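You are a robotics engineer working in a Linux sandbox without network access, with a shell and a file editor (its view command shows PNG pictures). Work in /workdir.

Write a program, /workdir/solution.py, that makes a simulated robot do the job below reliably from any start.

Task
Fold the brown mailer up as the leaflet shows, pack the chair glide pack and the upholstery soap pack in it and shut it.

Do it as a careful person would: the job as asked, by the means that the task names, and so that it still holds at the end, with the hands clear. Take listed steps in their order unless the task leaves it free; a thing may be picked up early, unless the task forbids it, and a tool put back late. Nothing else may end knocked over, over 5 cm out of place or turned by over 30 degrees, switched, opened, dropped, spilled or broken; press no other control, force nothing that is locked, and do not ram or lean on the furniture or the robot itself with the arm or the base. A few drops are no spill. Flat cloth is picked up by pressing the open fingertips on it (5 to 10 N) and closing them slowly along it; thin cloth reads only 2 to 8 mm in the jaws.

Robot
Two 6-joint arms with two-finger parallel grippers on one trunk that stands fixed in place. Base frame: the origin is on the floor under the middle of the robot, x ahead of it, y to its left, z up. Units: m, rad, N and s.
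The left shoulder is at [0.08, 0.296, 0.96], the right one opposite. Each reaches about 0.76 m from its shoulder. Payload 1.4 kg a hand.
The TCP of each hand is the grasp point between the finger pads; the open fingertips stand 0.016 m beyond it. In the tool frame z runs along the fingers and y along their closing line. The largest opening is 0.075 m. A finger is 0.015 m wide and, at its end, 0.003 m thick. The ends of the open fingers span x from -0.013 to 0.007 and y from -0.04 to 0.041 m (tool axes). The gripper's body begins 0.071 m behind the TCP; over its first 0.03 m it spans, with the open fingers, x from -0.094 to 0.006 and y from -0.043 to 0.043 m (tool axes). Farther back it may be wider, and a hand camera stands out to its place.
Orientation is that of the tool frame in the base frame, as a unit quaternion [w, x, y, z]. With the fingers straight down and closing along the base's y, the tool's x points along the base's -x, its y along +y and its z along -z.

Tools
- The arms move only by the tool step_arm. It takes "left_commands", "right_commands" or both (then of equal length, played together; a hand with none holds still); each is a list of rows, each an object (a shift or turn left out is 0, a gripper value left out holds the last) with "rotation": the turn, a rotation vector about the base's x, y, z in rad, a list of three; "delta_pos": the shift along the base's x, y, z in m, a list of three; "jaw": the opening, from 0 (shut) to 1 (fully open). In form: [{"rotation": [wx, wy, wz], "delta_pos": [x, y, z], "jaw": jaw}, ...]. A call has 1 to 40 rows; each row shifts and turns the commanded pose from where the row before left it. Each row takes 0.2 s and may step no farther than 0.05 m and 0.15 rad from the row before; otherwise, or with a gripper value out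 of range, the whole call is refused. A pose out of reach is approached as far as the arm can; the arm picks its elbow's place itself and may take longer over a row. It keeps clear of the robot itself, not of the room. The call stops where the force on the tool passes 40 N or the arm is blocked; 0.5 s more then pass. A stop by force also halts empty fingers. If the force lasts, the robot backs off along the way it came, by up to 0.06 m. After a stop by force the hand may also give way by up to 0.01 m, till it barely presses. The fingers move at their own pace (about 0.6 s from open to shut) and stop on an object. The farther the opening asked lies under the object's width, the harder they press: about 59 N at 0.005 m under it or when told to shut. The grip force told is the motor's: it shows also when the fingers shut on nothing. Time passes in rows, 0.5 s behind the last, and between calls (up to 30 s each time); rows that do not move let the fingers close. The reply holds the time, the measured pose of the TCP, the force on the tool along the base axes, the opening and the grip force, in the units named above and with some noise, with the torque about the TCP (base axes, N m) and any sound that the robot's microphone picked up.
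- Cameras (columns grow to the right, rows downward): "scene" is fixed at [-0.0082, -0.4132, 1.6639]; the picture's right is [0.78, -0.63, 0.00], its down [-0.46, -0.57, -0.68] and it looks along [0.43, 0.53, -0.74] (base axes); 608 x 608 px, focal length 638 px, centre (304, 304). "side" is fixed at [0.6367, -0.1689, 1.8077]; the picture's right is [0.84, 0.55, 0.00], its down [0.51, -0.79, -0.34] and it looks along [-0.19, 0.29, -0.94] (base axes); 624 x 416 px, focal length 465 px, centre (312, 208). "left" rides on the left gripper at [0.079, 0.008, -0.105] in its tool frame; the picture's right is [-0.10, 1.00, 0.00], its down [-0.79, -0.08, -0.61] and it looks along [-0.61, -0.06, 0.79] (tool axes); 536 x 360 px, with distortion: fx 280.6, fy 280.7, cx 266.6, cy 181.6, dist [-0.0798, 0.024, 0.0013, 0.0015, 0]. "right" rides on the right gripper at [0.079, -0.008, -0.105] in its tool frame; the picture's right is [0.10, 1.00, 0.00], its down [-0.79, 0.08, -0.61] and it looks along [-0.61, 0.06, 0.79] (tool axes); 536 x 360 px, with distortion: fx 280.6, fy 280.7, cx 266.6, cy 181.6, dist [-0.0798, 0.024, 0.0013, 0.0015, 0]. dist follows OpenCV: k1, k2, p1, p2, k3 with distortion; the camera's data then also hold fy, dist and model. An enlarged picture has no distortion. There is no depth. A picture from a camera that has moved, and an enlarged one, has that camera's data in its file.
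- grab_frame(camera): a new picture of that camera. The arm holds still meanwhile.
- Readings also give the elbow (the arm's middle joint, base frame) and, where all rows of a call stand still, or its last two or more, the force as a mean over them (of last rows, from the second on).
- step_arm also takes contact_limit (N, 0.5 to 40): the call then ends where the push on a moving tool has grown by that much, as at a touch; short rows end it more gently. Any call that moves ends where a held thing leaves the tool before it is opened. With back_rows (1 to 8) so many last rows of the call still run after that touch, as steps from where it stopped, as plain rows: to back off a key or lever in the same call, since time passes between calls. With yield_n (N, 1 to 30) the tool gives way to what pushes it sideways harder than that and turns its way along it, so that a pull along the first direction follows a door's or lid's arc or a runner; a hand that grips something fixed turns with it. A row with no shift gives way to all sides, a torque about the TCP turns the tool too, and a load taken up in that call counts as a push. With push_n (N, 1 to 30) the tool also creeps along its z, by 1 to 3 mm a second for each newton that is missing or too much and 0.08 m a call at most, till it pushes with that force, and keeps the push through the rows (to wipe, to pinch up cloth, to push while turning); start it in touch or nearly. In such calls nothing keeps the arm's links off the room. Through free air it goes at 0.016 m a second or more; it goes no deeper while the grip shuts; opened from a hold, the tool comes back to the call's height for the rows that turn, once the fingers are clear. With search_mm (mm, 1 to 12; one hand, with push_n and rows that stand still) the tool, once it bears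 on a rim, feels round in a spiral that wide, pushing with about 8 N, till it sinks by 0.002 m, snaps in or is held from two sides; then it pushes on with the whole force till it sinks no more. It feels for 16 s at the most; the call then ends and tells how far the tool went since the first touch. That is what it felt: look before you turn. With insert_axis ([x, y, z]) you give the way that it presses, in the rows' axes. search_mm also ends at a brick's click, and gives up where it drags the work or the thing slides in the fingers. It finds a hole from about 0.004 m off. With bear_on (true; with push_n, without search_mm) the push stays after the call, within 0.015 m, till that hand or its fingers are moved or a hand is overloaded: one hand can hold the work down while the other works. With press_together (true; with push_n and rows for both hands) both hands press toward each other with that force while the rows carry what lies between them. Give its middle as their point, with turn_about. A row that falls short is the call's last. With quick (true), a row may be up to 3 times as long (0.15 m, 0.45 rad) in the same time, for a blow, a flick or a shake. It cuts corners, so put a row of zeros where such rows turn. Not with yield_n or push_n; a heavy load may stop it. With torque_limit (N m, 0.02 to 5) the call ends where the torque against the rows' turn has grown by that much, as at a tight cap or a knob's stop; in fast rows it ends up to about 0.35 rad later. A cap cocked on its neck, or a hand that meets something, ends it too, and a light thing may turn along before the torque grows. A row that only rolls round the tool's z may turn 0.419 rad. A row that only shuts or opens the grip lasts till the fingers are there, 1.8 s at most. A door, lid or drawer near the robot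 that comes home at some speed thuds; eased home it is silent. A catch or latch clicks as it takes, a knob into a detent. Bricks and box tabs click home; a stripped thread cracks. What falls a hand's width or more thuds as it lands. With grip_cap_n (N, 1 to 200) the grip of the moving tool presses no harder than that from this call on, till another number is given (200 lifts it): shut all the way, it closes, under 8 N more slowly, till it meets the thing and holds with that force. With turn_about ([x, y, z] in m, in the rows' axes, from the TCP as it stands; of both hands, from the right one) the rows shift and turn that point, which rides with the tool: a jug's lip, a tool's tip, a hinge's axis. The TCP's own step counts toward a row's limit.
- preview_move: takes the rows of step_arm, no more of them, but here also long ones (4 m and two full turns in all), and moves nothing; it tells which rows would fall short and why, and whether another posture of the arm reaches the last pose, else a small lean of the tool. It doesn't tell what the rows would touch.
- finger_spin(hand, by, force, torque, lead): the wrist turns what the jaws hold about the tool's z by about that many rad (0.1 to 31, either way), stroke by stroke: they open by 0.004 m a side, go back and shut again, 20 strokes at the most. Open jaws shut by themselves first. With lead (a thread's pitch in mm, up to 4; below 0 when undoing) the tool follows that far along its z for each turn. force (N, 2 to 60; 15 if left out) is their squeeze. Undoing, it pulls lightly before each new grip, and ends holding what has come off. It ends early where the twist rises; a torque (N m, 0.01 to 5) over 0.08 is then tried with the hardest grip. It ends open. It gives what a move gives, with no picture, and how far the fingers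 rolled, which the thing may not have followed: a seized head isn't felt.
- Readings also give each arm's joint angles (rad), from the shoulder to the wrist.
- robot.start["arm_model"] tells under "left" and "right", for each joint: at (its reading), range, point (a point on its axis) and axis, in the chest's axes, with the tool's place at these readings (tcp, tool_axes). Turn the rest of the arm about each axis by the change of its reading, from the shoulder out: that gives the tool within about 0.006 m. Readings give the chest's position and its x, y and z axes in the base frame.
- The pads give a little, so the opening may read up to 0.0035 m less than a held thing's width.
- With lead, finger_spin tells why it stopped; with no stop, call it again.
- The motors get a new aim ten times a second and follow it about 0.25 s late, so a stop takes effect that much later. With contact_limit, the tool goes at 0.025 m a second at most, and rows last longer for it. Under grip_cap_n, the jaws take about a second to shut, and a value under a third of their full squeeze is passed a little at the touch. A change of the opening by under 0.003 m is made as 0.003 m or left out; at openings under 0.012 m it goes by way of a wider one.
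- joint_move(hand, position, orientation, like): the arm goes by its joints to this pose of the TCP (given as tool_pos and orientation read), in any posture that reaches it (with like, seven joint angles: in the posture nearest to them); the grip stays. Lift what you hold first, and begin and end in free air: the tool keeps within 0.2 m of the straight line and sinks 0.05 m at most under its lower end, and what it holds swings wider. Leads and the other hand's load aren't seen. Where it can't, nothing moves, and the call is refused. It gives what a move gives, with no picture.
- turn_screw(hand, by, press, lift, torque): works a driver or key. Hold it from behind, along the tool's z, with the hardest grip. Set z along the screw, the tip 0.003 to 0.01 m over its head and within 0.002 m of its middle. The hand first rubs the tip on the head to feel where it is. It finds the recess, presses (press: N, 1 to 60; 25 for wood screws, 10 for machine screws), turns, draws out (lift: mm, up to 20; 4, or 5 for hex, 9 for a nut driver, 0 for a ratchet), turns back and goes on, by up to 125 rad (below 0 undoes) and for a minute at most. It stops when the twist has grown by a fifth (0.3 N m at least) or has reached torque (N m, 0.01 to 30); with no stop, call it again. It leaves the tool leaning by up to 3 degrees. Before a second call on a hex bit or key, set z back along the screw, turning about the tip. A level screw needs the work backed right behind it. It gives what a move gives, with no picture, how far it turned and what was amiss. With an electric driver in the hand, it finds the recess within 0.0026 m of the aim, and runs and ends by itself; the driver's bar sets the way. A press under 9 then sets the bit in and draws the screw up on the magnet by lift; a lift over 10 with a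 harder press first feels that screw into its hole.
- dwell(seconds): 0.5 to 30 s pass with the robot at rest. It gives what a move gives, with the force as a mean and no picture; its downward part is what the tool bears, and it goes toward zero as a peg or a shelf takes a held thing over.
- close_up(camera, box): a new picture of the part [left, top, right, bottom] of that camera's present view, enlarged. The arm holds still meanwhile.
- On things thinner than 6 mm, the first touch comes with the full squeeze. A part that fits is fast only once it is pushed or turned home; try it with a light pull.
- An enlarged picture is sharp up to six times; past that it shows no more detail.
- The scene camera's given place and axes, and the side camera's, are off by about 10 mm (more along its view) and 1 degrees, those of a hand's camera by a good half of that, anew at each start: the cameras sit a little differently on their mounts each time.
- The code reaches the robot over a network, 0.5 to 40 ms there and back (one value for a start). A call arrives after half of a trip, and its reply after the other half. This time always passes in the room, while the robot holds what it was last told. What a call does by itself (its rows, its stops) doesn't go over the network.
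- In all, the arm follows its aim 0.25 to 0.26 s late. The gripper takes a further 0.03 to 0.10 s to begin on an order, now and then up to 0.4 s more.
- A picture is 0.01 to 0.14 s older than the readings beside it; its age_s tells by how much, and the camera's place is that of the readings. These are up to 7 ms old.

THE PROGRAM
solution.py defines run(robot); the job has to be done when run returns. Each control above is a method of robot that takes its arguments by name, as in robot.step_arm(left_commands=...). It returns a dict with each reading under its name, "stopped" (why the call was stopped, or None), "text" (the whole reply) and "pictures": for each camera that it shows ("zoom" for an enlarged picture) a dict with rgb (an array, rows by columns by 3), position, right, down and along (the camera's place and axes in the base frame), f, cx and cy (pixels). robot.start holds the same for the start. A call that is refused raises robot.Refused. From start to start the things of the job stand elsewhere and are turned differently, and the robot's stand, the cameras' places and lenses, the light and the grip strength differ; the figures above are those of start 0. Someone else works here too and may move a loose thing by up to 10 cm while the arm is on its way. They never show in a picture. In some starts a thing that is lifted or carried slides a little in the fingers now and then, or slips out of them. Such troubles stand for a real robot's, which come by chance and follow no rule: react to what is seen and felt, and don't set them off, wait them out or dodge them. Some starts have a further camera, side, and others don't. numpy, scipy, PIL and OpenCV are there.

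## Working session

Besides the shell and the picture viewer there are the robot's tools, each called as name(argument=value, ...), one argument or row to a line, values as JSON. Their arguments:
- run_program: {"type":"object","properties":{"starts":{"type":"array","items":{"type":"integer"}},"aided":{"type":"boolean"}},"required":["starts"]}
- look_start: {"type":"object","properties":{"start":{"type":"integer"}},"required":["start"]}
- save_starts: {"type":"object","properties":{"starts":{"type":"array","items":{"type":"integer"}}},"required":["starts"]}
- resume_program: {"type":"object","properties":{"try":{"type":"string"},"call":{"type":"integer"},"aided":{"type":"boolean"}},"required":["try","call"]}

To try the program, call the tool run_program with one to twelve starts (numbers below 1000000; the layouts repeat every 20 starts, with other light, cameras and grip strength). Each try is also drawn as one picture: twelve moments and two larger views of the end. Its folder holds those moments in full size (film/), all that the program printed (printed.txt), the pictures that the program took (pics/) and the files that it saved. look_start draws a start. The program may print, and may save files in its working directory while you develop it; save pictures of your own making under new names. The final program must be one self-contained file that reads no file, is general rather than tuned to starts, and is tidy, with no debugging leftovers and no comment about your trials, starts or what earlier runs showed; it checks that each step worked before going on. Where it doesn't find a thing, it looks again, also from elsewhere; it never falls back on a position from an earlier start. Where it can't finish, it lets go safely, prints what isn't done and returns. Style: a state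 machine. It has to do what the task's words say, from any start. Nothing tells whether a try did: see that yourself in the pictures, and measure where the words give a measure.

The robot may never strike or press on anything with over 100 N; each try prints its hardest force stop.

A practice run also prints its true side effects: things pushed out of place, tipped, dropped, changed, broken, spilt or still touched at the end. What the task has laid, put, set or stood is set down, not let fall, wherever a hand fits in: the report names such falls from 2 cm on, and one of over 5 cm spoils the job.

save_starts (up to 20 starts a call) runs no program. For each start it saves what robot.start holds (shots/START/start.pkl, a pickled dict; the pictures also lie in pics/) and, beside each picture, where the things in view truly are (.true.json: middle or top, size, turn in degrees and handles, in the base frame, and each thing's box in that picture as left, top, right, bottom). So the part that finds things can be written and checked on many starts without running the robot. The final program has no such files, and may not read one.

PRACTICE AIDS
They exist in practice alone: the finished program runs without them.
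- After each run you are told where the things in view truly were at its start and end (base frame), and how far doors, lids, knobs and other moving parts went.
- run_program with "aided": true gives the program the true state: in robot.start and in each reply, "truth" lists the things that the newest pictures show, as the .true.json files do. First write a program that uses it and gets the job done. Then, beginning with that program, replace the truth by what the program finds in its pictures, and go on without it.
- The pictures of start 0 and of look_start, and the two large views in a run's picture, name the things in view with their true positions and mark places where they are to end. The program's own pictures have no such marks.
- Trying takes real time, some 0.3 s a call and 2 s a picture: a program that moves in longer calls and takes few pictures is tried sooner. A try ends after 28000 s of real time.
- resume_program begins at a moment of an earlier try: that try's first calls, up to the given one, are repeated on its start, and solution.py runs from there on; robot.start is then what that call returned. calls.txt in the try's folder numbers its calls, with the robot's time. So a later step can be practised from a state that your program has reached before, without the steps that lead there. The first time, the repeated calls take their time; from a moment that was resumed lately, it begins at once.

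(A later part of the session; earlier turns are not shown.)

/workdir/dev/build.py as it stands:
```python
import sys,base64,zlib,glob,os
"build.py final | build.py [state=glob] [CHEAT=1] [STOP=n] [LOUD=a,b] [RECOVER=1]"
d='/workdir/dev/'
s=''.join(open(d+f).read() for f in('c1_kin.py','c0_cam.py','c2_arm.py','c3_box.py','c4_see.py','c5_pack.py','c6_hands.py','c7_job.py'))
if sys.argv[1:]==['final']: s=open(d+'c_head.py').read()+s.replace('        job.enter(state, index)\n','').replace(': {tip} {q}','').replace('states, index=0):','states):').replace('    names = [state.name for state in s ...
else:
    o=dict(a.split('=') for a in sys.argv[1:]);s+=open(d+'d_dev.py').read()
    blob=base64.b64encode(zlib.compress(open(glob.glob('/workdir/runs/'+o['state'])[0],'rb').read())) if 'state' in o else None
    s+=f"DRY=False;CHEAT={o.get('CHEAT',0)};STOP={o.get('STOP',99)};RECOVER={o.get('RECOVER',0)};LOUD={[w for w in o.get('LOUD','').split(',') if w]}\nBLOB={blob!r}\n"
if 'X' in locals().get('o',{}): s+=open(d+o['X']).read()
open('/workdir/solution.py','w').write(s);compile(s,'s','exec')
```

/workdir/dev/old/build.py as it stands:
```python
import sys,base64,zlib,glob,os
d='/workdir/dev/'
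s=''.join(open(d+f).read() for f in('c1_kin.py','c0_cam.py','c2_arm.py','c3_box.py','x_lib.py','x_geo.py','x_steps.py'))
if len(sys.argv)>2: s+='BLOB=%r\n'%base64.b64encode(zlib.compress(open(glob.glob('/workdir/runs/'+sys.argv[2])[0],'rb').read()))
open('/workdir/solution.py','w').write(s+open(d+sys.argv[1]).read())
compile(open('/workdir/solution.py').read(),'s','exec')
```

```bash
cd /workdir/dev; cat c6_hands.py c5_pack.py d_dev.py c8_run.py c_head.py
```

```text
# ------------------------------------------------------------ hands and eyes

TABLE_GUESS = 0.74
CHEST_FRONT = 0.18
WORK_X = 0.425
FULL_GRIP = 200


def room_at(arm, tip, tool):
    """How much room a pose leaves to the joints' ends and to the robot's chest, in metres."""
    camera = tip + tool @ vec(0.08, 0, -0.12)
    return min(0.3 * joint_margin(arm.joints_for(tip, tool)), camera[0] - 0.02 - CHEST_FRONT)


def easiest(arm, options, poses):
    """The first option whose poses all leave enough room, or else the one that leaves most."""
    return max(options, key=lambda option: min(0.036, *(room_at(arm, *pose) for pose in poses(option))))


def leaning_home(arm, tip, lean):
    """Tool axes that lean toward the arm's own shoulder."""
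    away = tip - arm_root(arm.hand)
    return rot_z(np.arctan2(away[1], away[0])) @ rot_y(-rad(lean)) @ DOWN


def calibrate(arms, sightings, blank):
    """Fit the arms' errors and the blank's pose to the sightings of it; give the blank."""
    def misfit(values, only=None):
        errors = {s: values[4 + 36 * n:40 + 36 * n] for n, s in enumerate(arms)}
        misses = []
        for s, q, way, gravity, seen_axes, seen_place in sightings:
            if only not in (None, s):
                misses.append(np.full(6, np.nan))
                continue
            axes, place = arms[s].camera_at(q, way, errors[s], gravity)
            twist = turn_of(rot_z(values[3]) @ seen_axes @ axes.T)
            shift = values[:3] + rot_z(values[3]) @ seen_place - place + np.cross(twist, 0.15 * axes[:, 2])
            misses.append(np.r_[shift / 0.0005, twist / 0.002])
        return np.concatenate(misses + [(errors[s] - ERROR_MEAN) / ERROR_SPREAD for s in arms])

    values = np.concatenate([blank.centre, [blank.yaw]] + [arm.errors for arm in arms.values()])
    owners = [None] * 4 + [s for s in arms for _ in range(36)]
    for _ in range(2):
        miss = misfit(values)
        slopes = [misfit(values + 1e-6 * step, owner) - miss for step, owner in zip(np.eye(len(values)), owners)]
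        values = values - np.linalg.lstsq(np.nan_to_num(slopes).T / 1e-6, miss, rcond=None)[0]
    if np.sqrt(np.mean(misfit(values)[:-72] ** 2)) > 2.5:
        raise Unfinished("the views of the blank do not agree")
    for n, arm in enumerate(arms.values()):
        arm.errors = values[4 + 36 * n:40 + 36 * n]
    return Mailer(values[:3], rot_z(values[3]))


class Hands:
    """Moving, holding and looking: what all the steps of the job are made of."""

    def __init__(self, robot):
        self.robot = robot
        self.arms = {s: Arm(NAME[s], robot.start) for s in (LEFT, RIGHT)}
        self.box, self.mat = None, None
        self.holding = {}
        self.heard = ""

    # Moving

    def path(self, s):
        return Path(self.arms[s])

    def go(self, *paths, **options):
        reply = play(self.robot, self.arms.values(), *paths, **options)
        self.heard += str(reply.get("heard", ""))

    def fly(self, *paths, **options):
        """Move through free air, which also shows how the arms trail their commands."""
        before = [path.arm.q for path in paths]
        self.go(*(path.wait(2) for path in paths), **options)
        for path, q in zip(paths, before):
            path.arm.settle(q)

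    def come_to(self, s, tip, tool, opening, distance):
        """Bring a hand to that distance short of a pose; give the path that goes on to it."""
        self.fly(self.path(s).grip(opening).swing(tip - distance * tool[:, 2], tool), grip_cap_n=FULL_GRIP)
        return self.path(s).line(tip - 0.015 * tool[:, 2], speed=0.08).line(tip, rows=4).wait(1)

    def rest(self, *sides):
        """Take these hands up beside the mailer, from where their cameras see it."""
        paths = []
        for s in sides:
            tip = self.box.at(s * 195, -20, 135)
            tip[0] = max(tip[0], 0.33)
            tool = easiest(self.arms[s], [self.box.hand(s * 25, pitch) for pitch in (0, 10, 20, 30)],
                           lambda tool: [(tip, tool)])
            path = self.path(s)
            if np.linalg.norm(path.tip - tip) > 0.025 or np.linalg.norm(turn_of(path.tool @ tool.T)) > 0.25:
                paths.append(path.swing(tip, tool).grip(0, 2))
        if paths:
            self.fly(*paths)

    def backed_out(self, path, height):
        """Add a way back along the fingers, till the tips are that high over the table."""
        rise = self.box.centre[2] + height - path.tip[2]
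        return path.line(path.tip - path.tool[:, 2] * np.clip(rise / -path.tool[2, 2], 0.02, 0.16), speed=0.1)

    # Holding the mailer

    def press(self, s, u, v, leans=tuple(product((20, 35), (0, 10, 20, 30)))):
        """Press the mailer's floor onto the mat with the shut fingertips."""
        tip = self.box.at(u, v, 3)
        tool = easiest(self.arms[s], [self.box.hand(s * roll, pitch) for roll, pitch in leans],
                       lambda tool: [(tip, tool), (tip - 0.1 * tool[:, 2], tool)])
        self.go(self.come_to(s, tip, tool, 0, 0.1).line(force=-12 * EZ, rows=2).wait(1))
        self.holding[s] = "floor"

    def pinch(self, s, tip, tool, opening, distance, what, thinnest=0.001, thickest=0.005):
        """Take card between the fingers and check that it is there."""
        self.go(self.come_to(s, tip, tool, opening, distance).grip(0, 6))
        self.holding[s] = what
        if not thinnest < self.arms[s].width < thickest:
            raise Unfinished(f"the {NAME[s]} hand missed the {what}")

    def let_go(self, s):
        """Take a hand off what it holds, and back to its rest."""
        what = self.holding.pop(s, None)
        if what:
            path = self.path(s).line(force=np.zeros(3), rows=2).wait(1)
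            if what == "wall's top":
                path.line(path.tip + 0.02 * EZ)
            elif what != "floor":
                self.go(path)
                path = self.path(s).grip(32, 4)
            self.go(self.backed_out(path, 0.105), may_lose=True)
        self.rest(s)

    # Looking

    def view(self, camera):
        picture = self.robot.grab_frame(camera=camera)["pictures"][camera]
        solids = [part for arm in self.arms.values() for part in arm.solids(arm.hand != camera)]
        for arm in self.arms.values():
            if arm.hand == camera:
                return View(picture, arm.camera_at(arm.measured, arm.way), solids, 1 + np.linalg.norm(arm.force) / 4)
        return View(picture, camera_pose(picture), solids)

    def look(self, moved=(), fixed=()):
        """See where the mailer stands and how it is bent; moved: the creases that may have changed much."""
        self.rest(*(s for s in self.arms if s not in self.holding))
        views = [self.view(NAME[s]) for s in self.arms]
        self.box = self.measure(views, moved, fixed)

    def measure(self, views, moved, fixed):
        box = fit_mailer(self.box, views, moved, fixed)
        if box is None:
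            raise Unfinished("the mailer was not seen where it should be")
        return box

    def standby(self, s):
        """The pose in which a hand is out of the other's way and overlooks the table."""
        return vec(0.3, 0.46 if s == LEFT else -0.27, 0.97), rot_z(s * 0.8) @ rot_y(-0.3) @ DOWN

    def stand_by(self, swivel=0.0):
        poses = {s: self.standby(s) for s in self.arms}
        self.fly(*(self.path(s).travel(tip, rot_z(s * swivel) @ tool).grip(0) for s, (tip, tool) in poses.items()))

    def viewpoints(self, s, count):
        """Poses that show the flat blank to a hand's camera and differ as much as they can."""
        arm, random, found = self.arms[s], np.random.default_rng(count), []

        def shows_outline(axes, place):
            x, y, z = ((self.box.centre + OUTLINE @ self.box.axes.T / 1000 - place) @ axes).T
            seen = OUTLINE[(np.abs(x) < 0.85 * z) & (y > -0.55 * z) & (y < np.minimum(np.abs(x) - 0.2 * z, 0.2 * z))]
            return len(seen) > 140 and np.linalg.eigvalsh(np.cov(seen[:, :2].T))[0] > 55 ** 2

        for _ in range(20000):
            lean, heading = random.uniform(0, 0.85), random.uniform(-np.pi, np.pi)
            tool = turn(lean * vec(np.cos(heading), np.sin(heading), 0)) @ rot_z(random.uniform(-2.2, 2.7)) @ DOWN
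            eye, gaze = tool @ vec(0.08, 0, -0.12), tool @ vec(-0.3, 0, 0.95)
            target = self.box.at(random.uniform(-70, 70), random.uniform(-20, 100), 0)
            tip = target + gaze * (random.uniform(0.06, 0.15) + eye[2]) / min(gaze[2], -0.1) - eye
            spots = np.array([tip, tip + eye, tip - tool @ (WRIST_TO_TCP + TIP)])
            clear = (spots[:, 0].min() > 0.235 and spots[1, 2] > target[2] + 0.1 and gaze[2] < -0.6
                     and np.all(spots[:, :2].max(0) < self.box.centre[:2] + (0.17, 0.16)))
            q = inverse(arm.hand, tip - tool @ TIP, tool) if clear else None
            if joint_margin(q) > 0.15 and shows_outline(tool @ arm.mount[0], tip + eye):
                found.append((q, tip, tool))
                if len(found) == 15 * count:
                    break
        if not found:
            raise Unfinished(f"the {NAME[s]} hand cannot look at the mailer")
        joints = np.array([pose[0] for pose in found]) * (1, 1, 1, 1, 1, 0.6)
        chosen = [np.abs(joints - joints.mean(0)).sum(1).argmin()]
        while len(chosen) < count:
            chosen.append(np.min([np.linalg.norm(joints - joints[k], axis=1) for k in chosen], 0).argmax())
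        tour = [chosen.pop(0)]
        while chosen:
            tour.append(chosen.pop(np.abs(joints[chosen] - joints[tour[-1]]).max(1).argmin()))
        return [found[k][1:] for k in tour]

    def sight_blank(self, count):
        """Calibrate both arms on the flat blank, with that many views each, and find it and the mat."""
        sightings, views = [], []
        for s, arm in self.arms.items():
            for tip, tool in self.viewpoints(s, count):
                self.fly(self.path(s).grip(0).travel(tip, tool).wait(2))
                view = self.view(arm.hand)
                seen = blank_in_view(self.box, view)
                if seen is not None:
                    view.axes, view.place = seen.axes.T @ view.axes, seen.local(view.place) / 1000
                    sightings.append((s, arm.measured, arm.way, gravity_torques(arm.hand, arm.measured),
                                      view.axes, view.place))
                    views.append(view)
                    self.box = calibrate(self.arms, sightings, self.box)
            self.fly(self.path(s).travel(*self.standby(s)))
            if sum(sighting[0] == s for sighting in sightings) < 0.6 * count:
                raise Unfinished(f"the {arm.hand} hand's camera did not see the blank")
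        for view in views:
            view.axes, view.place = self.box.axes @ view.axes, self.box.at(*view.place * 1000)
        self.mat = find_mat(views, self.box)


# -------------------------------------------------------- finding the packs

SQUARE = np.array([(-1.0, -1, 1), (1, -1, 1), (1, 1, 1), (-1, 1, 1)])


class Pack:
    """A pack: its size, its colour, and where it was last seen."""

    def __init__(self, name, size, colour):
        self.name, self.size, self.colour = name, vec(*size), colour
        self.centre, self.yaw, self.taken_at = None, 0.0, None
        self.packed = False

    @property
    def axes(self):
        return rot_z(self.yaw)

    def corners(self):
        return self.centre + block(*[(-half, half) for half in self.size / 2]) @ self.axes.T

    def mask(self, view):
        red = view.warm - view.green
        if self.colour == "red":
            shade = (red > 0.3) & (np.abs(view.green) < 0.6 * red)
        else:
            shade = (view.green < -0.25) & (red > 0.08) & (view.warm < 0.05)
        return cv2.morphologyEx(shade.astype(np.float32), cv2.MORPH_CLOSE, np.ones((5, 5)))

    def coloured_faces(self, view, centre, axes):
        """The faces that the camera sees; the white label on the top is left out."""
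        faces = []
        for normal in range(3):
            for sign in (1, -1):
                face = np.insert(SQUARE[:, :2], normal, sign, axis=1)
                if (normal, sign) == (2, 1):
                    face[:, 1] = np.minimum(face[:, 1], 0.1)
                face = centre + (face * self.size / 2) @ axes.T
                if (view.place - face[0]) @ axes[:, normal] * sign > 0:
                    faces.append(face)
        return faces

    def guesses(self, views, height):
        """Where the largest patch of the pack's colour lies in each view."""
        for view in views:
            count, _, stats, middles = cv2.connectedComponentsWithStats((self.mask(view) * view.free).astype(np.uint8))
            for k in np.argsort(-stats[1:count, 4])[:2] + 1:
                ray = view.rays(middles[k] + 0.5)
                depth = (height + self.size[2] / 2 - view.place[2]) / min(ray[2], -0.05)
                if 2e-4 < stats[k, 4] * (depth / view.f) ** 2 < 0.012:
                    yield view.place + depth * ray

    def locate(self, views, height, allowed):
        """Find the pack lying at this height, at a place that is allowed; tell whether it was found."""
        evidence = [view.evidence(self.mask(view)) for view in views]
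        brown = [np.maximum(view.evidence(view.card), 0) for view in views]

        def pose(values):
            return vec(values[0], values[1], height + self.size[2] / 2), rot_z(values[2])

        def coloured(values, images):
            return sum(view.overlap(image, self.coloured_faces(view, *pose(values)))
                       for view, image in zip(views, images))

        def score(values):
            centre, axes = pose(values)
            top = centre + (SQUARE * self.size / 2) @ axes.T
            return coloured(values, evidence) - sum(view.overlap(image, [top]) for view, image in zip(views, brown))

        fits = []
        for guess in filter(allowed, self.guesses(views, height)):
            rough = [climb(score, (*guess[:2], yaw), (0.008, 0.008, 0.2), 1) for yaw in rad(np.arange(0, 360, 45))]
            fits += [climb(score, values, (0.004, 0.004, 0.1), 4)
                     for values, _ in sorted(rough, key=lambda fit: -fit[1])[:3]]
        if not fits:
            return False
        values, best = max(fits, key=lambda fit: fit[1])
        self.fit = best / max(coloured(values, [np.abs(image) for image in evidence]), 40)
        if self.fit > 0.5:
            self.centre, self.yaw = pose(values)[0], values[2]
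        return self.fit > 0.5


# ---- development wrapper
import pickle,base64,zlib,time,traceback
np.set_printoptions(precision=3,suppress=True,linewidth=200)
nums=lambda v:'('+','.join(f'{a:.0f}' for a in v)+')'
TRUE={n:'brown mailer '+{'front':'front wall','back':'back wall','tuck':'tuck flap'}.get(n,n.replace('outer','outer wall').replace('inner','inner wall').replace(' top',' wall top').replace('wing','lid wing')) for n in CREASES}
SH={n:''.join(w[0] for w in n.split()) if ' ' in n else n[0].upper() for n in CREASES}
class Spy:
    def __init__(s,robot): s.r=robot;s.Refused=robot.Refused;s.start=robot.start;s.calls=0;s.job=None;s.time=0
    def __getattr__(s,n):
        def f(**k):
            r=getattr(s.r,n)(**k);s.calls+=1;s.time=r.get('time_s',s.time)
            if s.job is not None:
                for t in r.get('truth',[]): s.job.T[t['name']]=t;s.job.fresh[t['name']]=s.calls
                if n=='grab_frame': s.job.pics.append(r['pictures'][k['camera']])
            if r.get('heard'): print('  heard',r['heard'])
            for key in r:
                if 'out of reach' in key: print('  !',key[:5],r[key][:90])
            if r.get('stopped'): print('  stop',r['stopped'][:90])
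            return r
        return f
def felt(a):
    pts,ax,p,T=chain(a.hand,a.measured);J=np.cross(ax,p+T@TIP-pts);w=1/(LAG_SCATTER*STIFFNESS)
    return a.force+np.linalg.lstsq(J*w[:,None],STIFFNESS*(a.q-a.measured)*w,rcond=None)[0]
class Halt(BaseException): pass
class Dev(Job):
    G=None;n=0;state=''
    def __init__(s,robot): super().__init__(robot);s.T={};s.fresh={};s.pics=[]
    def enter(s,state,index):
        if index>=STOP: raise Halt
        s.state=state.name;r=s.robot;s.pics=[];d={k:v for k,v in s.__dict__.items() if k!='robot'};d['index']=index;d['calls']=r.calls+1
        d['arms']={k:a.__dict__ for k,a in s.arms.items()};d['packs']=[p.__dict__ for p in s.packs];d['box']=s.box and s.box.__dict__
        if not DRY and r.calls>getattr(s,'calls0',0): r.dwell(seconds=.5);pickle.dump(d,open(f'{r.calls}.state','wb'))
        print(f'[{index}] {state.name} call {r.calls} t{r.time:.0f}')
    def truth(s,since):
        "true box in my frame, and the angles seen lately"
        if s.G is None or s.fresh.get('brown mailer',-1)<since: return None,{}
        m=s.T['brown mailer'];R,t=s.G;A={n:s.T[k]['now'] for n,k in TRUE.items() if k in s.T and s.fresh.get(k,-1)>=since}
        return Mailer(vec(*(R@vec(*m['centre'])+t)[:2],s.box.centre[2]),R@rot_z(rad(m['yaw']))),A
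    def sight_blank(s,count):
        super().sight_blank(count)
        if 'brown mailer' in s.T:
            m=s.T['brown mailer'];R=rot_z(s.box.yaw-rad(m['yaw']));s.G=R,s.box.centre-R@vec(*m['centre'][:2],.74)
            print('  gauge',nums((s.box.centre-vec(*m['centre'][:2],.74))*1e3),round(np.degrees(wrap(s.box.yaw-rad(m['yaw']))),1),'mat',s.mat)
    def view(s,camera):
        v=super().view(camera);v.raw=(s.pics[-1],(v.axes,v.place),[p for a in s.arms.values() for p in a.solids(a.hand!=camera)],v.unsteady)
        if s.state.startswith(('find','calib')): s.keep(dict(raw=[v.raw],box=s.box and s.box.__dict__,T=s.T,cam=camera),'cal')
        if s.state.startswith('pack'): s.keep(dict(raw=[v.raw],box=s.box.__dict__,T=s.T,G=s.G,state=s.state),'pk')
        return v
    def keep(s,d,kind):
        if not DRY: s.n+=1;open(f'{s.n:03d}.{kind}','wb').write(zlib.compress(pickle.dumps(d),1))
    def measure(s,views,moved,fixed):
        since=s.robot.calls-1;exp=s.box
        if CHEAT and 'side' in s.cams: s.robot.grab_frame(camera='side')
        true,A=s.truth(since);s.keep(dict(raw=[v.raw for v in views],box=exp.__dict__,moved=moved,fixed=fixed,true=true and true.__dict__,A=A,state=s.state,holding=dict(s.holding)),'look')
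        got=fit_mailer(exp,views,moved,fixed);o=f'  look{s.n} '
        dev=lambda a,b:nums(b.local(a.centre)[:2])+f'y{np.degrees(wrap(a.yaw-b.yaw)):.1f}'
        if got is None: o+='LOST '
        else: o+='%d/%d '%edge_support(got,views)+'moved'+dev(got,exp)+' '+' '.join(f'{SH[n]}={got.angles[n]:.0f}' for n in CREASES if n in moved or abs(got.angles[n]-exp.angles[n])>4)
        if true is not None:
            g=got or exp;o+=' | err'+dev(g,true)+(f" tilt{s.T['brown mailer']['tilt']}" if s.T['brown mailer']['tilt'] else '')+' '+' '.join(f'{SH[n]}:{a:.0f}' for n,a in A.items() if n in moved or abs(a-g.angles[n])>5)
            if CHEAT:
                if got is None or np.linalg.norm(g.centre-true.centre)>.004 or abs(wrap(g.yaw-true.yaw))>.035: g=true.bent(g.angles);o+=' CHEAT'
                got=g.bent({n:a for n,a in A.items() if n not in fixed})
        print(o)
        if got is None: raise Unfinished('the mailer was not seen where it should be')
        return got
    def grasp_for(s,pack,least):
        g=super().grasp_for(pack,least);t=s.T.get(pack.name);o=''
        if t and s.G: o='err'+nums(1e3*pack.axes.T@(pack.centre-s.G[0]@vec(*t['centre'])-s.G[1]))+' y%.0f'%np.degrees(wrap(2*(np.arctan2(pack.axes[1,0],pack.axes[0,0])-rad(t['yaw'])-np.arctan2(s.G[0][1,0],s.G[0][0,0])))/2)
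        print('  pack',pack.centre[:2],round(np.degrees(np.arctan2(pack.axes[1,0],pack.axes[0,0]))),'fit%.2f'%pack.fit,g and g[2],o);return g
    def lies_inside(s,pack,*a):
        ok=super().lies_inside(pack,*a);t=s.T.get(pack.name);o=''
        if t and s.G: o=' true'+nums(s.box.local(s.G[0]@vec(*t['centre'])+s.G[1]))+' y%.0f'%((t['yaw']-np.degrees(s.box.yaw))%180)
        print('  inside',ok,'fit%.2f'%pack.fit,nums(s.box.local(pack.centre)),'y%.0f'%(np.degrees(np.arctan2(pack.axes[1,0],pack.axes[0,0])-s.box.yaw)%180),o);return ok
    def pinch(s,side,*a,**k):
        try: super().pinch(side,*a,**k)
        finally: r=s.arms[side];print('  pinch',round(r.width*1e3,1),nums(s.box.local(r.tip()[0])-s.box.local(a[0])))
    def go(s,*paths,**k):
        super().go(*paths,**k)
        if LOUD and any(w in s.state for w in LOUD):
            _,A=s.truth(-1);old=s.__dict__.setdefault('old',{});o=[f'{SH[n]}={a:.0f}' for n,a in A.items() if abs(a-old.get(n,0))>=2];old.update({n:a for n,a in A.items() if abs(a-old.get(n,0))>=2})
            print('   ',*[f"{p.arm.hand[0]}{nums(s.box.local(p.arm.tip()[0]))} d{nums(s.box.axes.T@(p.arm.tip()[0]-p.tip)*1e3)} f{nums(s.box.axes.T@felt(p.arm))} w{p.arm.width*1e3:.0f}" for p in paths],*o)
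    def recover(s):
        if not RECOVER:
            if 'side' in s.cams: s.robot.grab_frame(camera='side')
            raise Halt
        super().recover()
def run(robot):
    spy=Spy(robot);index=0
    if BLOB:
        d=pickle.loads(zlib.decompress(base64.b64decode(BLOB)));job=Dev.__new__(Dev);index=d.pop('index');spy.calls=job.calls0=d.pop('calls');job.__dict__.update(d);job.robot=spy
        def mk(c,v): o=c.__new__(c);o.__dict__.update(v);return o
        job.arms={k:mk(Arm,v) for k,v in d['arms'].items()};job.packs=[mk(Pack,{'taken_at':None,**v}) for v in d['packs']];job.box=d['box'] and mk(Mailer,d['box'])
    else: job=Dev(spy);job.cams=list(robot.start['pictures']);job.T={t['name']:t for t in robot.start.get('truth',[])}
    spy.job=job;t0=time.time()
    if 'experiment' in globals(): return experiment(job)
    try: print('RESULT',work(job,make_states(job),index))
    except Halt: print('HALT')
    except Exception: print(traceback.format_exc()[-900:])
    if job.G: print('end',*[f'{SH[n]}:{a:.0f}' for n,a in job.truth(-1)[1].items() if n in('lid','tuck','left wing','right wing')])
    print(f'calls {spy.calls} t{spy.time:.0f} real {time.time()-t0:.0f}')


def run(robot):
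    job = Job(robot)
    undone = work(job, make_states(job))
    if undone:
        attempt(job, "let go", job.withdraw)
        print("Not done: " + "; ".join(undone))
    else:
        print("The mailer is folded, packed and shut.")
"""Fold the brown mailer, pack the two packs in it and shut it.

The job is a state machine (make_states and work, at the end of this file). Each state is one fold or one pack,
and it is over only when the hand cameras, the jaws or the click of the tabs show that it has worked.
The flat blank, whose shape is known, first serves as the target on which both arms and their cameras are
calibrated. The arms are soft, so every motion is laid out in joint angles together with the force that it exerts.
"""
```

```bash
cd /workdir/dev; cat c2_arm.py c3_box.py
```

```text
# ------------------------------------------------------------------- arms

ROW_TIME = 0.2
STIFFNESS = vec(80, 80, 80, 10, 10, 10)
FARTHEST_AIM = 0.08    # with its aim farther beyond the hand, the robot takes the arm for blocked
TIP = vec(-0.002, 0, 0.016)


def block(xs, ys, zs):
    return np.array([(x, y, z) for x in xs for y in ys for z in zs], float)


# The shape of the hand in tool axes, and the thickness of the arm.
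FINGER = [np.vstack([block((-0.008, 0.005), (0, 0.002), [0.016]), block((-0.036, 0.007), (0, 0.008), [-0.013])]),
          np.vstack([block((-0.036, 0.007), (0, 0.008), [-0.013]), block((-0.085, 0.008), (0, 0.022), [-0.055])])]
PALM = block((-0.09, 0.008), (-0.062, 0.062), (-0.056, -0.075))
WRIST = [block((-0.094, 0.008), (-0.06, 0.06), (-0.07, -0.125)), block((-0.08, -0.005), (-0.04, 0.04), (-0.12, -0.21)),
         block((0, 0.1), (-0.02, 0.02), (-0.09, -0.145))]
BALL = block(*[(-0.035, 0.035)] * 3)

# What sets the true hand apart from its reading, and how large each part may be.
ERROR_SPREAD = np.concatenate([
    [0.012] * 3, [0.015] * 3,                    # shift and turn of the arm's foot
    [0.012, 0.015, 0.015, 0.04, 0.04, 0.015],    # joint offsets
    [0, 0.001, 0.002, 0.01, 0.01, 0],            # sag per N m
    [0.001] * 6,                                 # backlash
    [0.006] * 6,                                 # scale of the joint readings
    [0.005] * 3, [0.01] * 3]) + 1e-6             # shift and turn of the hand camera
ERROR_MEAN = np.zeros(36)
ERROR_MEAN[18:24] = -0.0015

# How far each joint stays behind its aim: friction, friction per N m, droop per N m, and offset.
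LAG_MEAN = np.array([[5.8, 1.5, 0, 0.5], [7, 1.55, 0.5, -7], [9, 1.1, -1, 1],
                     [10, 7, -4, 2.5], [10.7, 15, -7.5, 1.8], [10.6, 10, 0, 0]]) / 1000
LAG_SPREAD = np.array([[1, 0, 0, 1], [1.5, 0.2, 0.4, 3], [1.5, 0.2, 0.5, 3],
                       [1.5, 3, 2, 2], [1.5, 3, 2, 1], [1, 0, 0, 2]]) / 1000
LAG_SCATTER = vec(2.5, 3.6, 5, 4.5, 2.5, 3.2) / 1000


class Unfinished(Exception):
    """A step that cannot be done or did not work."""


class Stopped(Unfinished):
    """A motion that the robot broke off."""


class Arm:
    """One arm: its calibration, its friction and the pose that it was last told."""

    def __init__(self, hand, reply):
        self.hand = hand
        self.errors = ERROR_MEAN.copy()
        self.lag = LAG_MEAN.copy()
        self.lag_doubt = np.array([np.diag(row ** 2) for row in LAG_SPREAD])
        self.read(reply)
        self.q = self.measured.copy()
        self.way = np.zeros(6)
        self.aim = self.q
        self.astray = False
        self.force = np.zeros(3)
        self.jaw = min(1.0, self.width / 0.075)
        self.told = self.reading
        picture = reply["pictures"][hand]
        axes, place = camera_pose(picture)
        self.mount = self.told[1].T @ axes, self.told[1].T @ (place - self.told[0])

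    def read(self, reply):
        self.measured = vec(*reply[self.hand + "_joint angles"])[[0, 1, 3, 4, 5, 6]]
        self.width = reply[self.hand + "_gripper_width"]
        self.reading = vec(*reply[self.hand + "_tool_pos"]), from_quaternion(reply[self.hand + "_orientation"])

    def pose_at(self, q, way=0.0, errors=None, gravity=None):
        """The true pose of the tool at these joint readings."""
        e = self.errors if errors is None else errors
        gravity = gravity_torques(self.hand, q) if gravity is None else gravity
        true_q = q + e[6:12] + e[12:18] * gravity + e[18:24] * way + e[24:30] * (q - Q_MIDDLE)
        p, tool = chain(self.hand, true_q)[2:]
        root, lean = arm_root(self.hand), turn(e[3:6])
        return root + e[:3] + lean @ (p - root), lean @ tool

    def camera_at(self, q, way=0.0, errors=None, gravity=None):
        e = self.errors if errors is None else errors
        p, tool = self.pose_at(q, way, e, gravity)
        return tool @ turn(e[33:36]) @ self.mount[0], p + tool @ (self.mount[1] + e[30:33])

    def tip(self, planned=False):
        """Where the middle between the fingertips is, and the tool's axes."""
        p, tool = self.pose_at(self.q) if planned else self.pose_at(self.measured, self.way)
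        return p + tool @ TIP, tool

    def solids(self, with_arm):
        """Clouds of points, each round a convex part of the hand or the arm."""
        p, tool = self.pose_at(self.measured, self.way)
        clouds = [(part + (0, self.width / 2, 0)) * (1, s, 1) for part in FINGER for s in (1, -1)]
        clouds = [p + part @ tool.T for part in clouds + [PALM] + (WRIST if with_arm else [])]
        if with_arm:
            joints = chain(self.hand, self.measured)[0]
            clouds += [np.linspace(a + BALL, b + BALL, 6).reshape(-1, 3) for a, b in zip(joints[1:4], joints[2:5])]
        return clouds

    def joints_for(self, tip, tool):
        """The joint readings that put the fingertips there, or None."""
        p = tip - tool @ TIP
        aim_p, aim_tool = p, tool
        q = inverse(self.hand, p, tool)
        if q is None:
            aim_p = p + 0.03 * unit(arm_root(self.hand) - p)
        for _ in range(4):
            q = inverse(self.hand, aim_p, aim_tool)
            if q is None:
                return None
            got_p, got_tool = self.pose_at(q)
            aim_p, aim_tool = aim_p + p - got_p, tool @ got_tool.T @ aim_tool
        return q

    def lag_terms(self, torque=0.0):
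        gravity = gravity_torques(self.hand, self.q)
        return np.column_stack([self.way, self.way * np.abs(torque - gravity), gravity, np.ones(6)])

    def settle(self, before):
        """Learn from a motion through free air that began at these joint angles."""
        if self.astray or np.abs(self.q - self.measured).max() > 0.03:
            self.told = chain(self.hand, self.aim - self.q + self.measured)[2:]
            self.astray = False
            return
        for j, terms in enumerate(self.lag_terms()):
            if abs(self.way[j]) == 1 and abs(self.q[j] - before[j]) > 0.015:
                miss = self.aim[j] - self.measured[j] - terms @ self.lag[j]
                spread = self.lag_doubt[j] @ terms
                variance = terms @ spread + LAG_SCATTER[j] ** 2
                if miss * miss < 12 * variance:
                    self.lag[j] += spread * miss / variance
                    self.lag_doubt[j] -= np.outer(spread, spread) / variance

    def give_in(self):
        """Take the place where the arm has come to rest as its plan."""
        self.q, self.force = self.measured.copy(), np.zeros(3)

    def advance(self, q, jaw, force):
        """The pose to tell the arm so that its joints go on to q and it pushes with that force."""
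        self.way = np.clip(self.way + (q - self.q) / 0.0015, -1, 1)
        self.q, self.jaw, self.force = q, jaw, force
        points, axes, p, tool = chain(self.hand, q)
        levers = np.cross(axes, p + tool @ TIP - points)
        torque = levers @ force
        torque *= FARTHEST_AIM / max(np.linalg.norm(torque / STIFFNESS @ levers), FARTHEST_AIM)
        aim = q + (self.lag_terms(torque) * self.lag).sum(1) + torque / STIFFNESS
        aim = np.clip(aim, Q_LOW + 0.012, Q_HIGH - 0.012)
        self.aim = aim
        return *chain(self.hand, aim)[2:], jaw


class Path:
    """A motion of one arm, laid out as joint angles for every row."""

    def __init__(self, arm):
        self.arm = arm
        self.rows = []
        self.q, self.jaw, self.force = arm.q, arm.jaw, arm.force
        self.tip, self.tool = arm.tip(planned=True)

    def add(self, q, force=None):
        self.q = q
        self.force = self.force if force is None else force
        self.rows.append((q, self.jaw, self.force))

    def line(self, tip=None, tool=None, speed=0.06, force=None, rows=None):
        tip = self.tip if tip is None else tip
        tool = self.tool if tool is None else tool
        start_force = self.force
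        force = start_force if force is None else np.asarray(force, float)
        rotation = turn_of(tool @ self.tool.T)
        length = max(np.linalg.norm(tip - self.tip), 0.15 * np.linalg.norm(rotation))
        count = rows or max(1, int(np.ceil(length / (speed * ROW_TIME))))
        for f in parts(count):
            q = self.arm.joints_for(self.tip + f * (tip - self.tip), turn(f * rotation) @ self.tool)
            if joint_margin(q) < -0.02:
                raise Unfinished(f"a place is out of the {self.arm.hand} hand's reach: {tip} {q}")
            self.add(q, start_force + f * (force - start_force))
        self.tip, self.tool = tip, tool
        return self

    def reachable_part(self, tip):
        """Go toward a place as far as the arm reaches."""
        for point in np.linspace(self.tip, tip, 8)[1:]:
            if joint_margin(self.arm.joints_for(point, self.tool)) < -0.02:
                break
            self.line(point, rows=1)
        return self

    def swing(self, tip, tool, speed=0.6):
        """Go to a pose by the joints."""
        q = self.arm.joints_for(tip, tool)
        if joint_margin(q) < -0.02:
            raise Unfinished(f"a place is out of the {self.arm.hand} hand's reach: {tip} {q}")
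        start = self.q
        count = int(np.abs((q - start) * [1.5, 1.5, 1.3, 1, 1, 0.7]).max() / (speed * ROW_TIME)) + 2
        for f in parts(count):
            self.add(start + (q - start) * (0.6 * f + 0.4 * f * f * (3 - 2 * f)))
        self.tip, self.tool = tip, tool
        return self

    def swivel(self, point, rotation, rows):
        """Turn the hand about a point."""
        tip, tool = self.tip, self.tool
        for f in parts(rows):
            self.line(point + turn(f * rotation) @ (tip - point), turn(f * rotation) @ tool)
        return self

    def travel(self, tip, tool, speed=0.6):
        """Turn as in a swing, but keep the fingertips at least as high as on the straight way."""
        start, first = self.tip, len(self.rows)
        self.swing(tip, tool, speed)
        count = len(self.rows) - first
        for k in range(count - 1):
            q, jaw, force = self.rows[first + k]
            p, axes = self.arm.pose_at(q)
            f = (k + 1) / count
            straight = self.arm.joints_for(start + (tip - start) * (0.6 * f + 0.4 * f * f * (3 - 2 * f)), axes)
            if joint_margin(straight) > 0:
                self.rows[first + k] = straight, jaw, force
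        return self

    def grip(self, millimetres, rows=0):
        self.jaw = min(1.0, millimetres / 75)
        return self.wait(rows)

    def wait(self, rows):
        for _ in range(rows):
            self.add(self.q)
        return self


def rows_between(start, goals):
    """Command rows for one or both hands that lead from the start poses through the goals."""
    commands = {hand + "_commands": [] for hand in start}
    reached, poses = [], dict(start)
    for k, goal in enumerate(goals):
        steps = {hand: (p - poses[hand][0], turn_of(tool @ poses[hand][1].T)) for hand, (p, tool, _) in goal.items()}
        cuts = 1 + int(max(max(np.linalg.norm(d) / 0.049, np.linalg.norm(w) / 0.148) for d, w in steps.values()))
        if len(reached) + cuts > 40:
            break
        for hand, (shift, rotation) in steps.items():
            row = {"delta_pos": (shift / cuts).tolist(), "rotation": (rotation / cuts).tolist(),
                   "jaw": float(goal[hand][2])}
            commands[hand + "_commands"] += [row] * cuts
            poses[hand] = goal[hand][:2]
        reached += [k] * cuts
    return commands, reached, poses


def play(robot, arms, *paths, may_lose=False, **options):
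    """Run the paths of one or both arms together."""
    count = max(len(path.rows) for path in paths)
    for path in paths:
        path.wait(count - len(path.rows))
    goals = [{path.arm.hand: path.arm.advance(*path.rows[k]) for path in paths} for k in range(count)]
    while goals:
        commands, reached, poses = rows_between({path.arm.hand: path.arm.told for path in paths}, goals)
        reply = robot.step_arm(**commands, **options)
        for arm in arms:
            arm.read(reply)
        done = reached[-1] + 1
        for path in paths:
            path.arm.astray |= any(key.startswith(path.arm.hand + " hand out of reach") for key in reply)
            path.arm.told = path.arm.reading if reply["stopped"] else poses[path.arm.hand]
        if reply["stopped"]:
            row = re.search(r"row (\d+)", reply["stopped"])
            if not (may_lose and row and "left the tool" in reply["stopped"]):
                for path in paths:
                    path.arm.give_in()
                raise Stopped("a motion was stopped: " + reply["stopped"])
            done = reached[min(int(row.group(1)), len(reached)) - 1]
        goals = goals[done:]
    return reply


# ----------------------------------------------------------------- mailer
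# The blank is laid out in millimetres: u to the right, v toward the lid.

THICK = 3.0
EAR = [(90.3, 59.5), (137.7, 59.5), (141.9, 63.5), (141.9, 101.2), (116.9, 115.2), (90.3, 117)]
WING = [(82.5 + 53.2 * t, 122 + 46.6 * t * t) for t in np.linspace(0, 1, 7)] + [(135.7, 204), (82.5, 222.8)]
TUCK = [(77.2, 229.5)] + [(57.2 + 20 * np.cos(a), 266 + 20 * np.sin(a)) for a in np.linspace(0, HALF_PI, 5)]
SLOTS = [[(u + a, v + b) for a, b in ((-2.2, -11.7), (-2.2, 11.7), (2.2, 11.7), (2.2, -11.7))]
         for u in (-86.3, 86.3) for v in (-29.7, 29.7)]
FRONT = [(0, -108), (5.5, -109.5), (9.5, -113.5), (11, -119), (90.3, -119), (90.3, -56.5)]


def mirrored(half):
    return half + [(-u, v) for u, v in half[::-1] if u]


def make_panels():
    """For each panel: its parent, a point on its crease, the way away from the crease, its outline."""
    panels = {
        "base": (None, (0, 0), (0, 1), mirrored([(93.3, -56.5), (93.3, 56.5)])),
        "front": ("base", (0, -56.5), (0, -1), mirrored(FRONT)),
        "back": ("base", (0, 56.5), (0, 1), mirrored([(90.3, 56.5), (90.3, 119.4)])),
        "lid": ("back", (0, 119.4), (0, 1), mirrored([(82.5, 119.4), (82.5, 229.5)])),
        "tuck": ("lid", (0, 229.5), (0, 1), mirrored(TUCK))}
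    for side, s in (("right", 1), ("left", -1)):
        for name, parent, crease, outline in (
                ("front ear", "front", 90.3, [(u, -v) for u, v in EAR[::-1]]),
                ("back ear", "back", 90.3, EAR),
                ("wing", "lid", 82.5, WING),
                ("outer", "base", 93.3, [(93.3, -57.8), (156.3, -57.8), (156.3, 57.8), (93.3, 57.8)]),
                ("top", side + " outer", 156.3, [(156.3, -53.9), (163.2, -53.6), (163.2, 53.6), (156.3, 53.9)]),
                ("inner", side + " top", 163.2, [(163.2, -53.6), (223, -50.6), (223, 50.6), (163.2, 53.6)])):
            panels[f"{side} {name}"] = parent, (s * crease, 0), (s, 0), [(s * u, v) for u, v in outline[::s]]
    return {name: (parent, vec(*point, THICK / 2), vec(*away, 0), np.array(outline))
            for name, (parent, point, away, outline) in panels.items()}


PANELS = make_panels()
CREASES = [name for name in PANELS if name != "base"]


def panel_frame(name, angles):
    """The turn and shift that take the flat blank's points to where this panel stands."""
    parent, point, away, _ = PANELS[name]
    if parent is None:
        return np.eye(3), np.zeros(3)
    axes, shift = panel_frame(parent, angles)
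    fold = turn(np.cross(away, EZ) * rad(angles[name]))
    return axes @ fold, shift + axes @ (point - fold @ point)


class Mailer:
    """Where the mailer's floor lies, and by how many degrees each crease is bent."""

    def __init__(self, centre, axes, angles=None):
        self.centre, self.axes = centre, axes
        self.angles = {**dict.fromkeys(CREASES, 0.0), **(angles or {})}

    @property
    def yaw(self):
        return np.arctan2(self.axes[1, 0], self.axes[0, 0])

    def bent(self, angles):
        return Mailer(self.centre, self.axes, {**self.angles, **angles})

    def moved(self, shift, rotation=(0, 0, 0)):
        return Mailer(self.centre + shift, turn(rotation) @ self.axes, self.angles)

    def toward(self, other, part):
        return self.moved(part * (other.centre - self.centre), part * turn_of(other.axes @ self.axes.T))

    def at(self, u, v, z):
        return self.centre + self.axes @ vec(u, v, z) / 1000

    def way(self, u, v, z):
        return self.axes @ vec(u, v, z)

    def local(self, points):
        return (points - self.centre) @ self.axes * 1000

    def frame(self, name):
        """The panel's axes, and the place of the flat blank's origin in the panel's plane."""
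        axes, shift = panel_frame(name, self.angles)
        return self.axes @ axes, self.at(*shift)

    def on(self, name, u, v, z=THICK / 2):
        axes, origin = self.frame(name)
        return origin + axes @ vec(u, v, z) / 1000

    def polygons(self):
        frames = [(self.frame(name), PANELS[name][3]) for name in PANELS]
        return [origin + (outline @ axes[:, :2].T + axes[:, 2] * THICK / 2) / 1000
                for (axes, origin), outline in frames]

    def walls_toward(self, eye):
        """The panels that stand between an eye and the inside of the folded mailer."""
        sides = [np.prod((np.array([eye, self.at(0, 0, 15)]) - origin) @ axes[:, 2])
                 for axes, origin in map(self.frame, PANELS)]
        return [polygon for polygon, side in zip(self.polygons(), sides) if side < 0]

    def hand(self, roll, pitch, spin=0.0):
        """Tool axes: leant to the right by roll and to the front by pitch, and spun round the fingers."""
        return self.axes @ rot_y(rad(roll)) @ rot_x(rad(pitch)) @ rot_z(rad(spin) + HALF_PI) @ DOWN

    def flap(self, s):
        """How far the inner wall of this side is bent against the outer one."""
        return self.angles[NAME[s] + " top"] + self.angles[NAME[s] + " inner"]
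```

```bash
cd /workdir/dev; python3 build.py final && python3 -m pyflakes ../solution.py 2>&1 | head; wc ../solution.py; python3 build.py RECOVER=1
```

```text
python3.13: No module named pyflakes
 1984 11517 93962 ../solution.py
```

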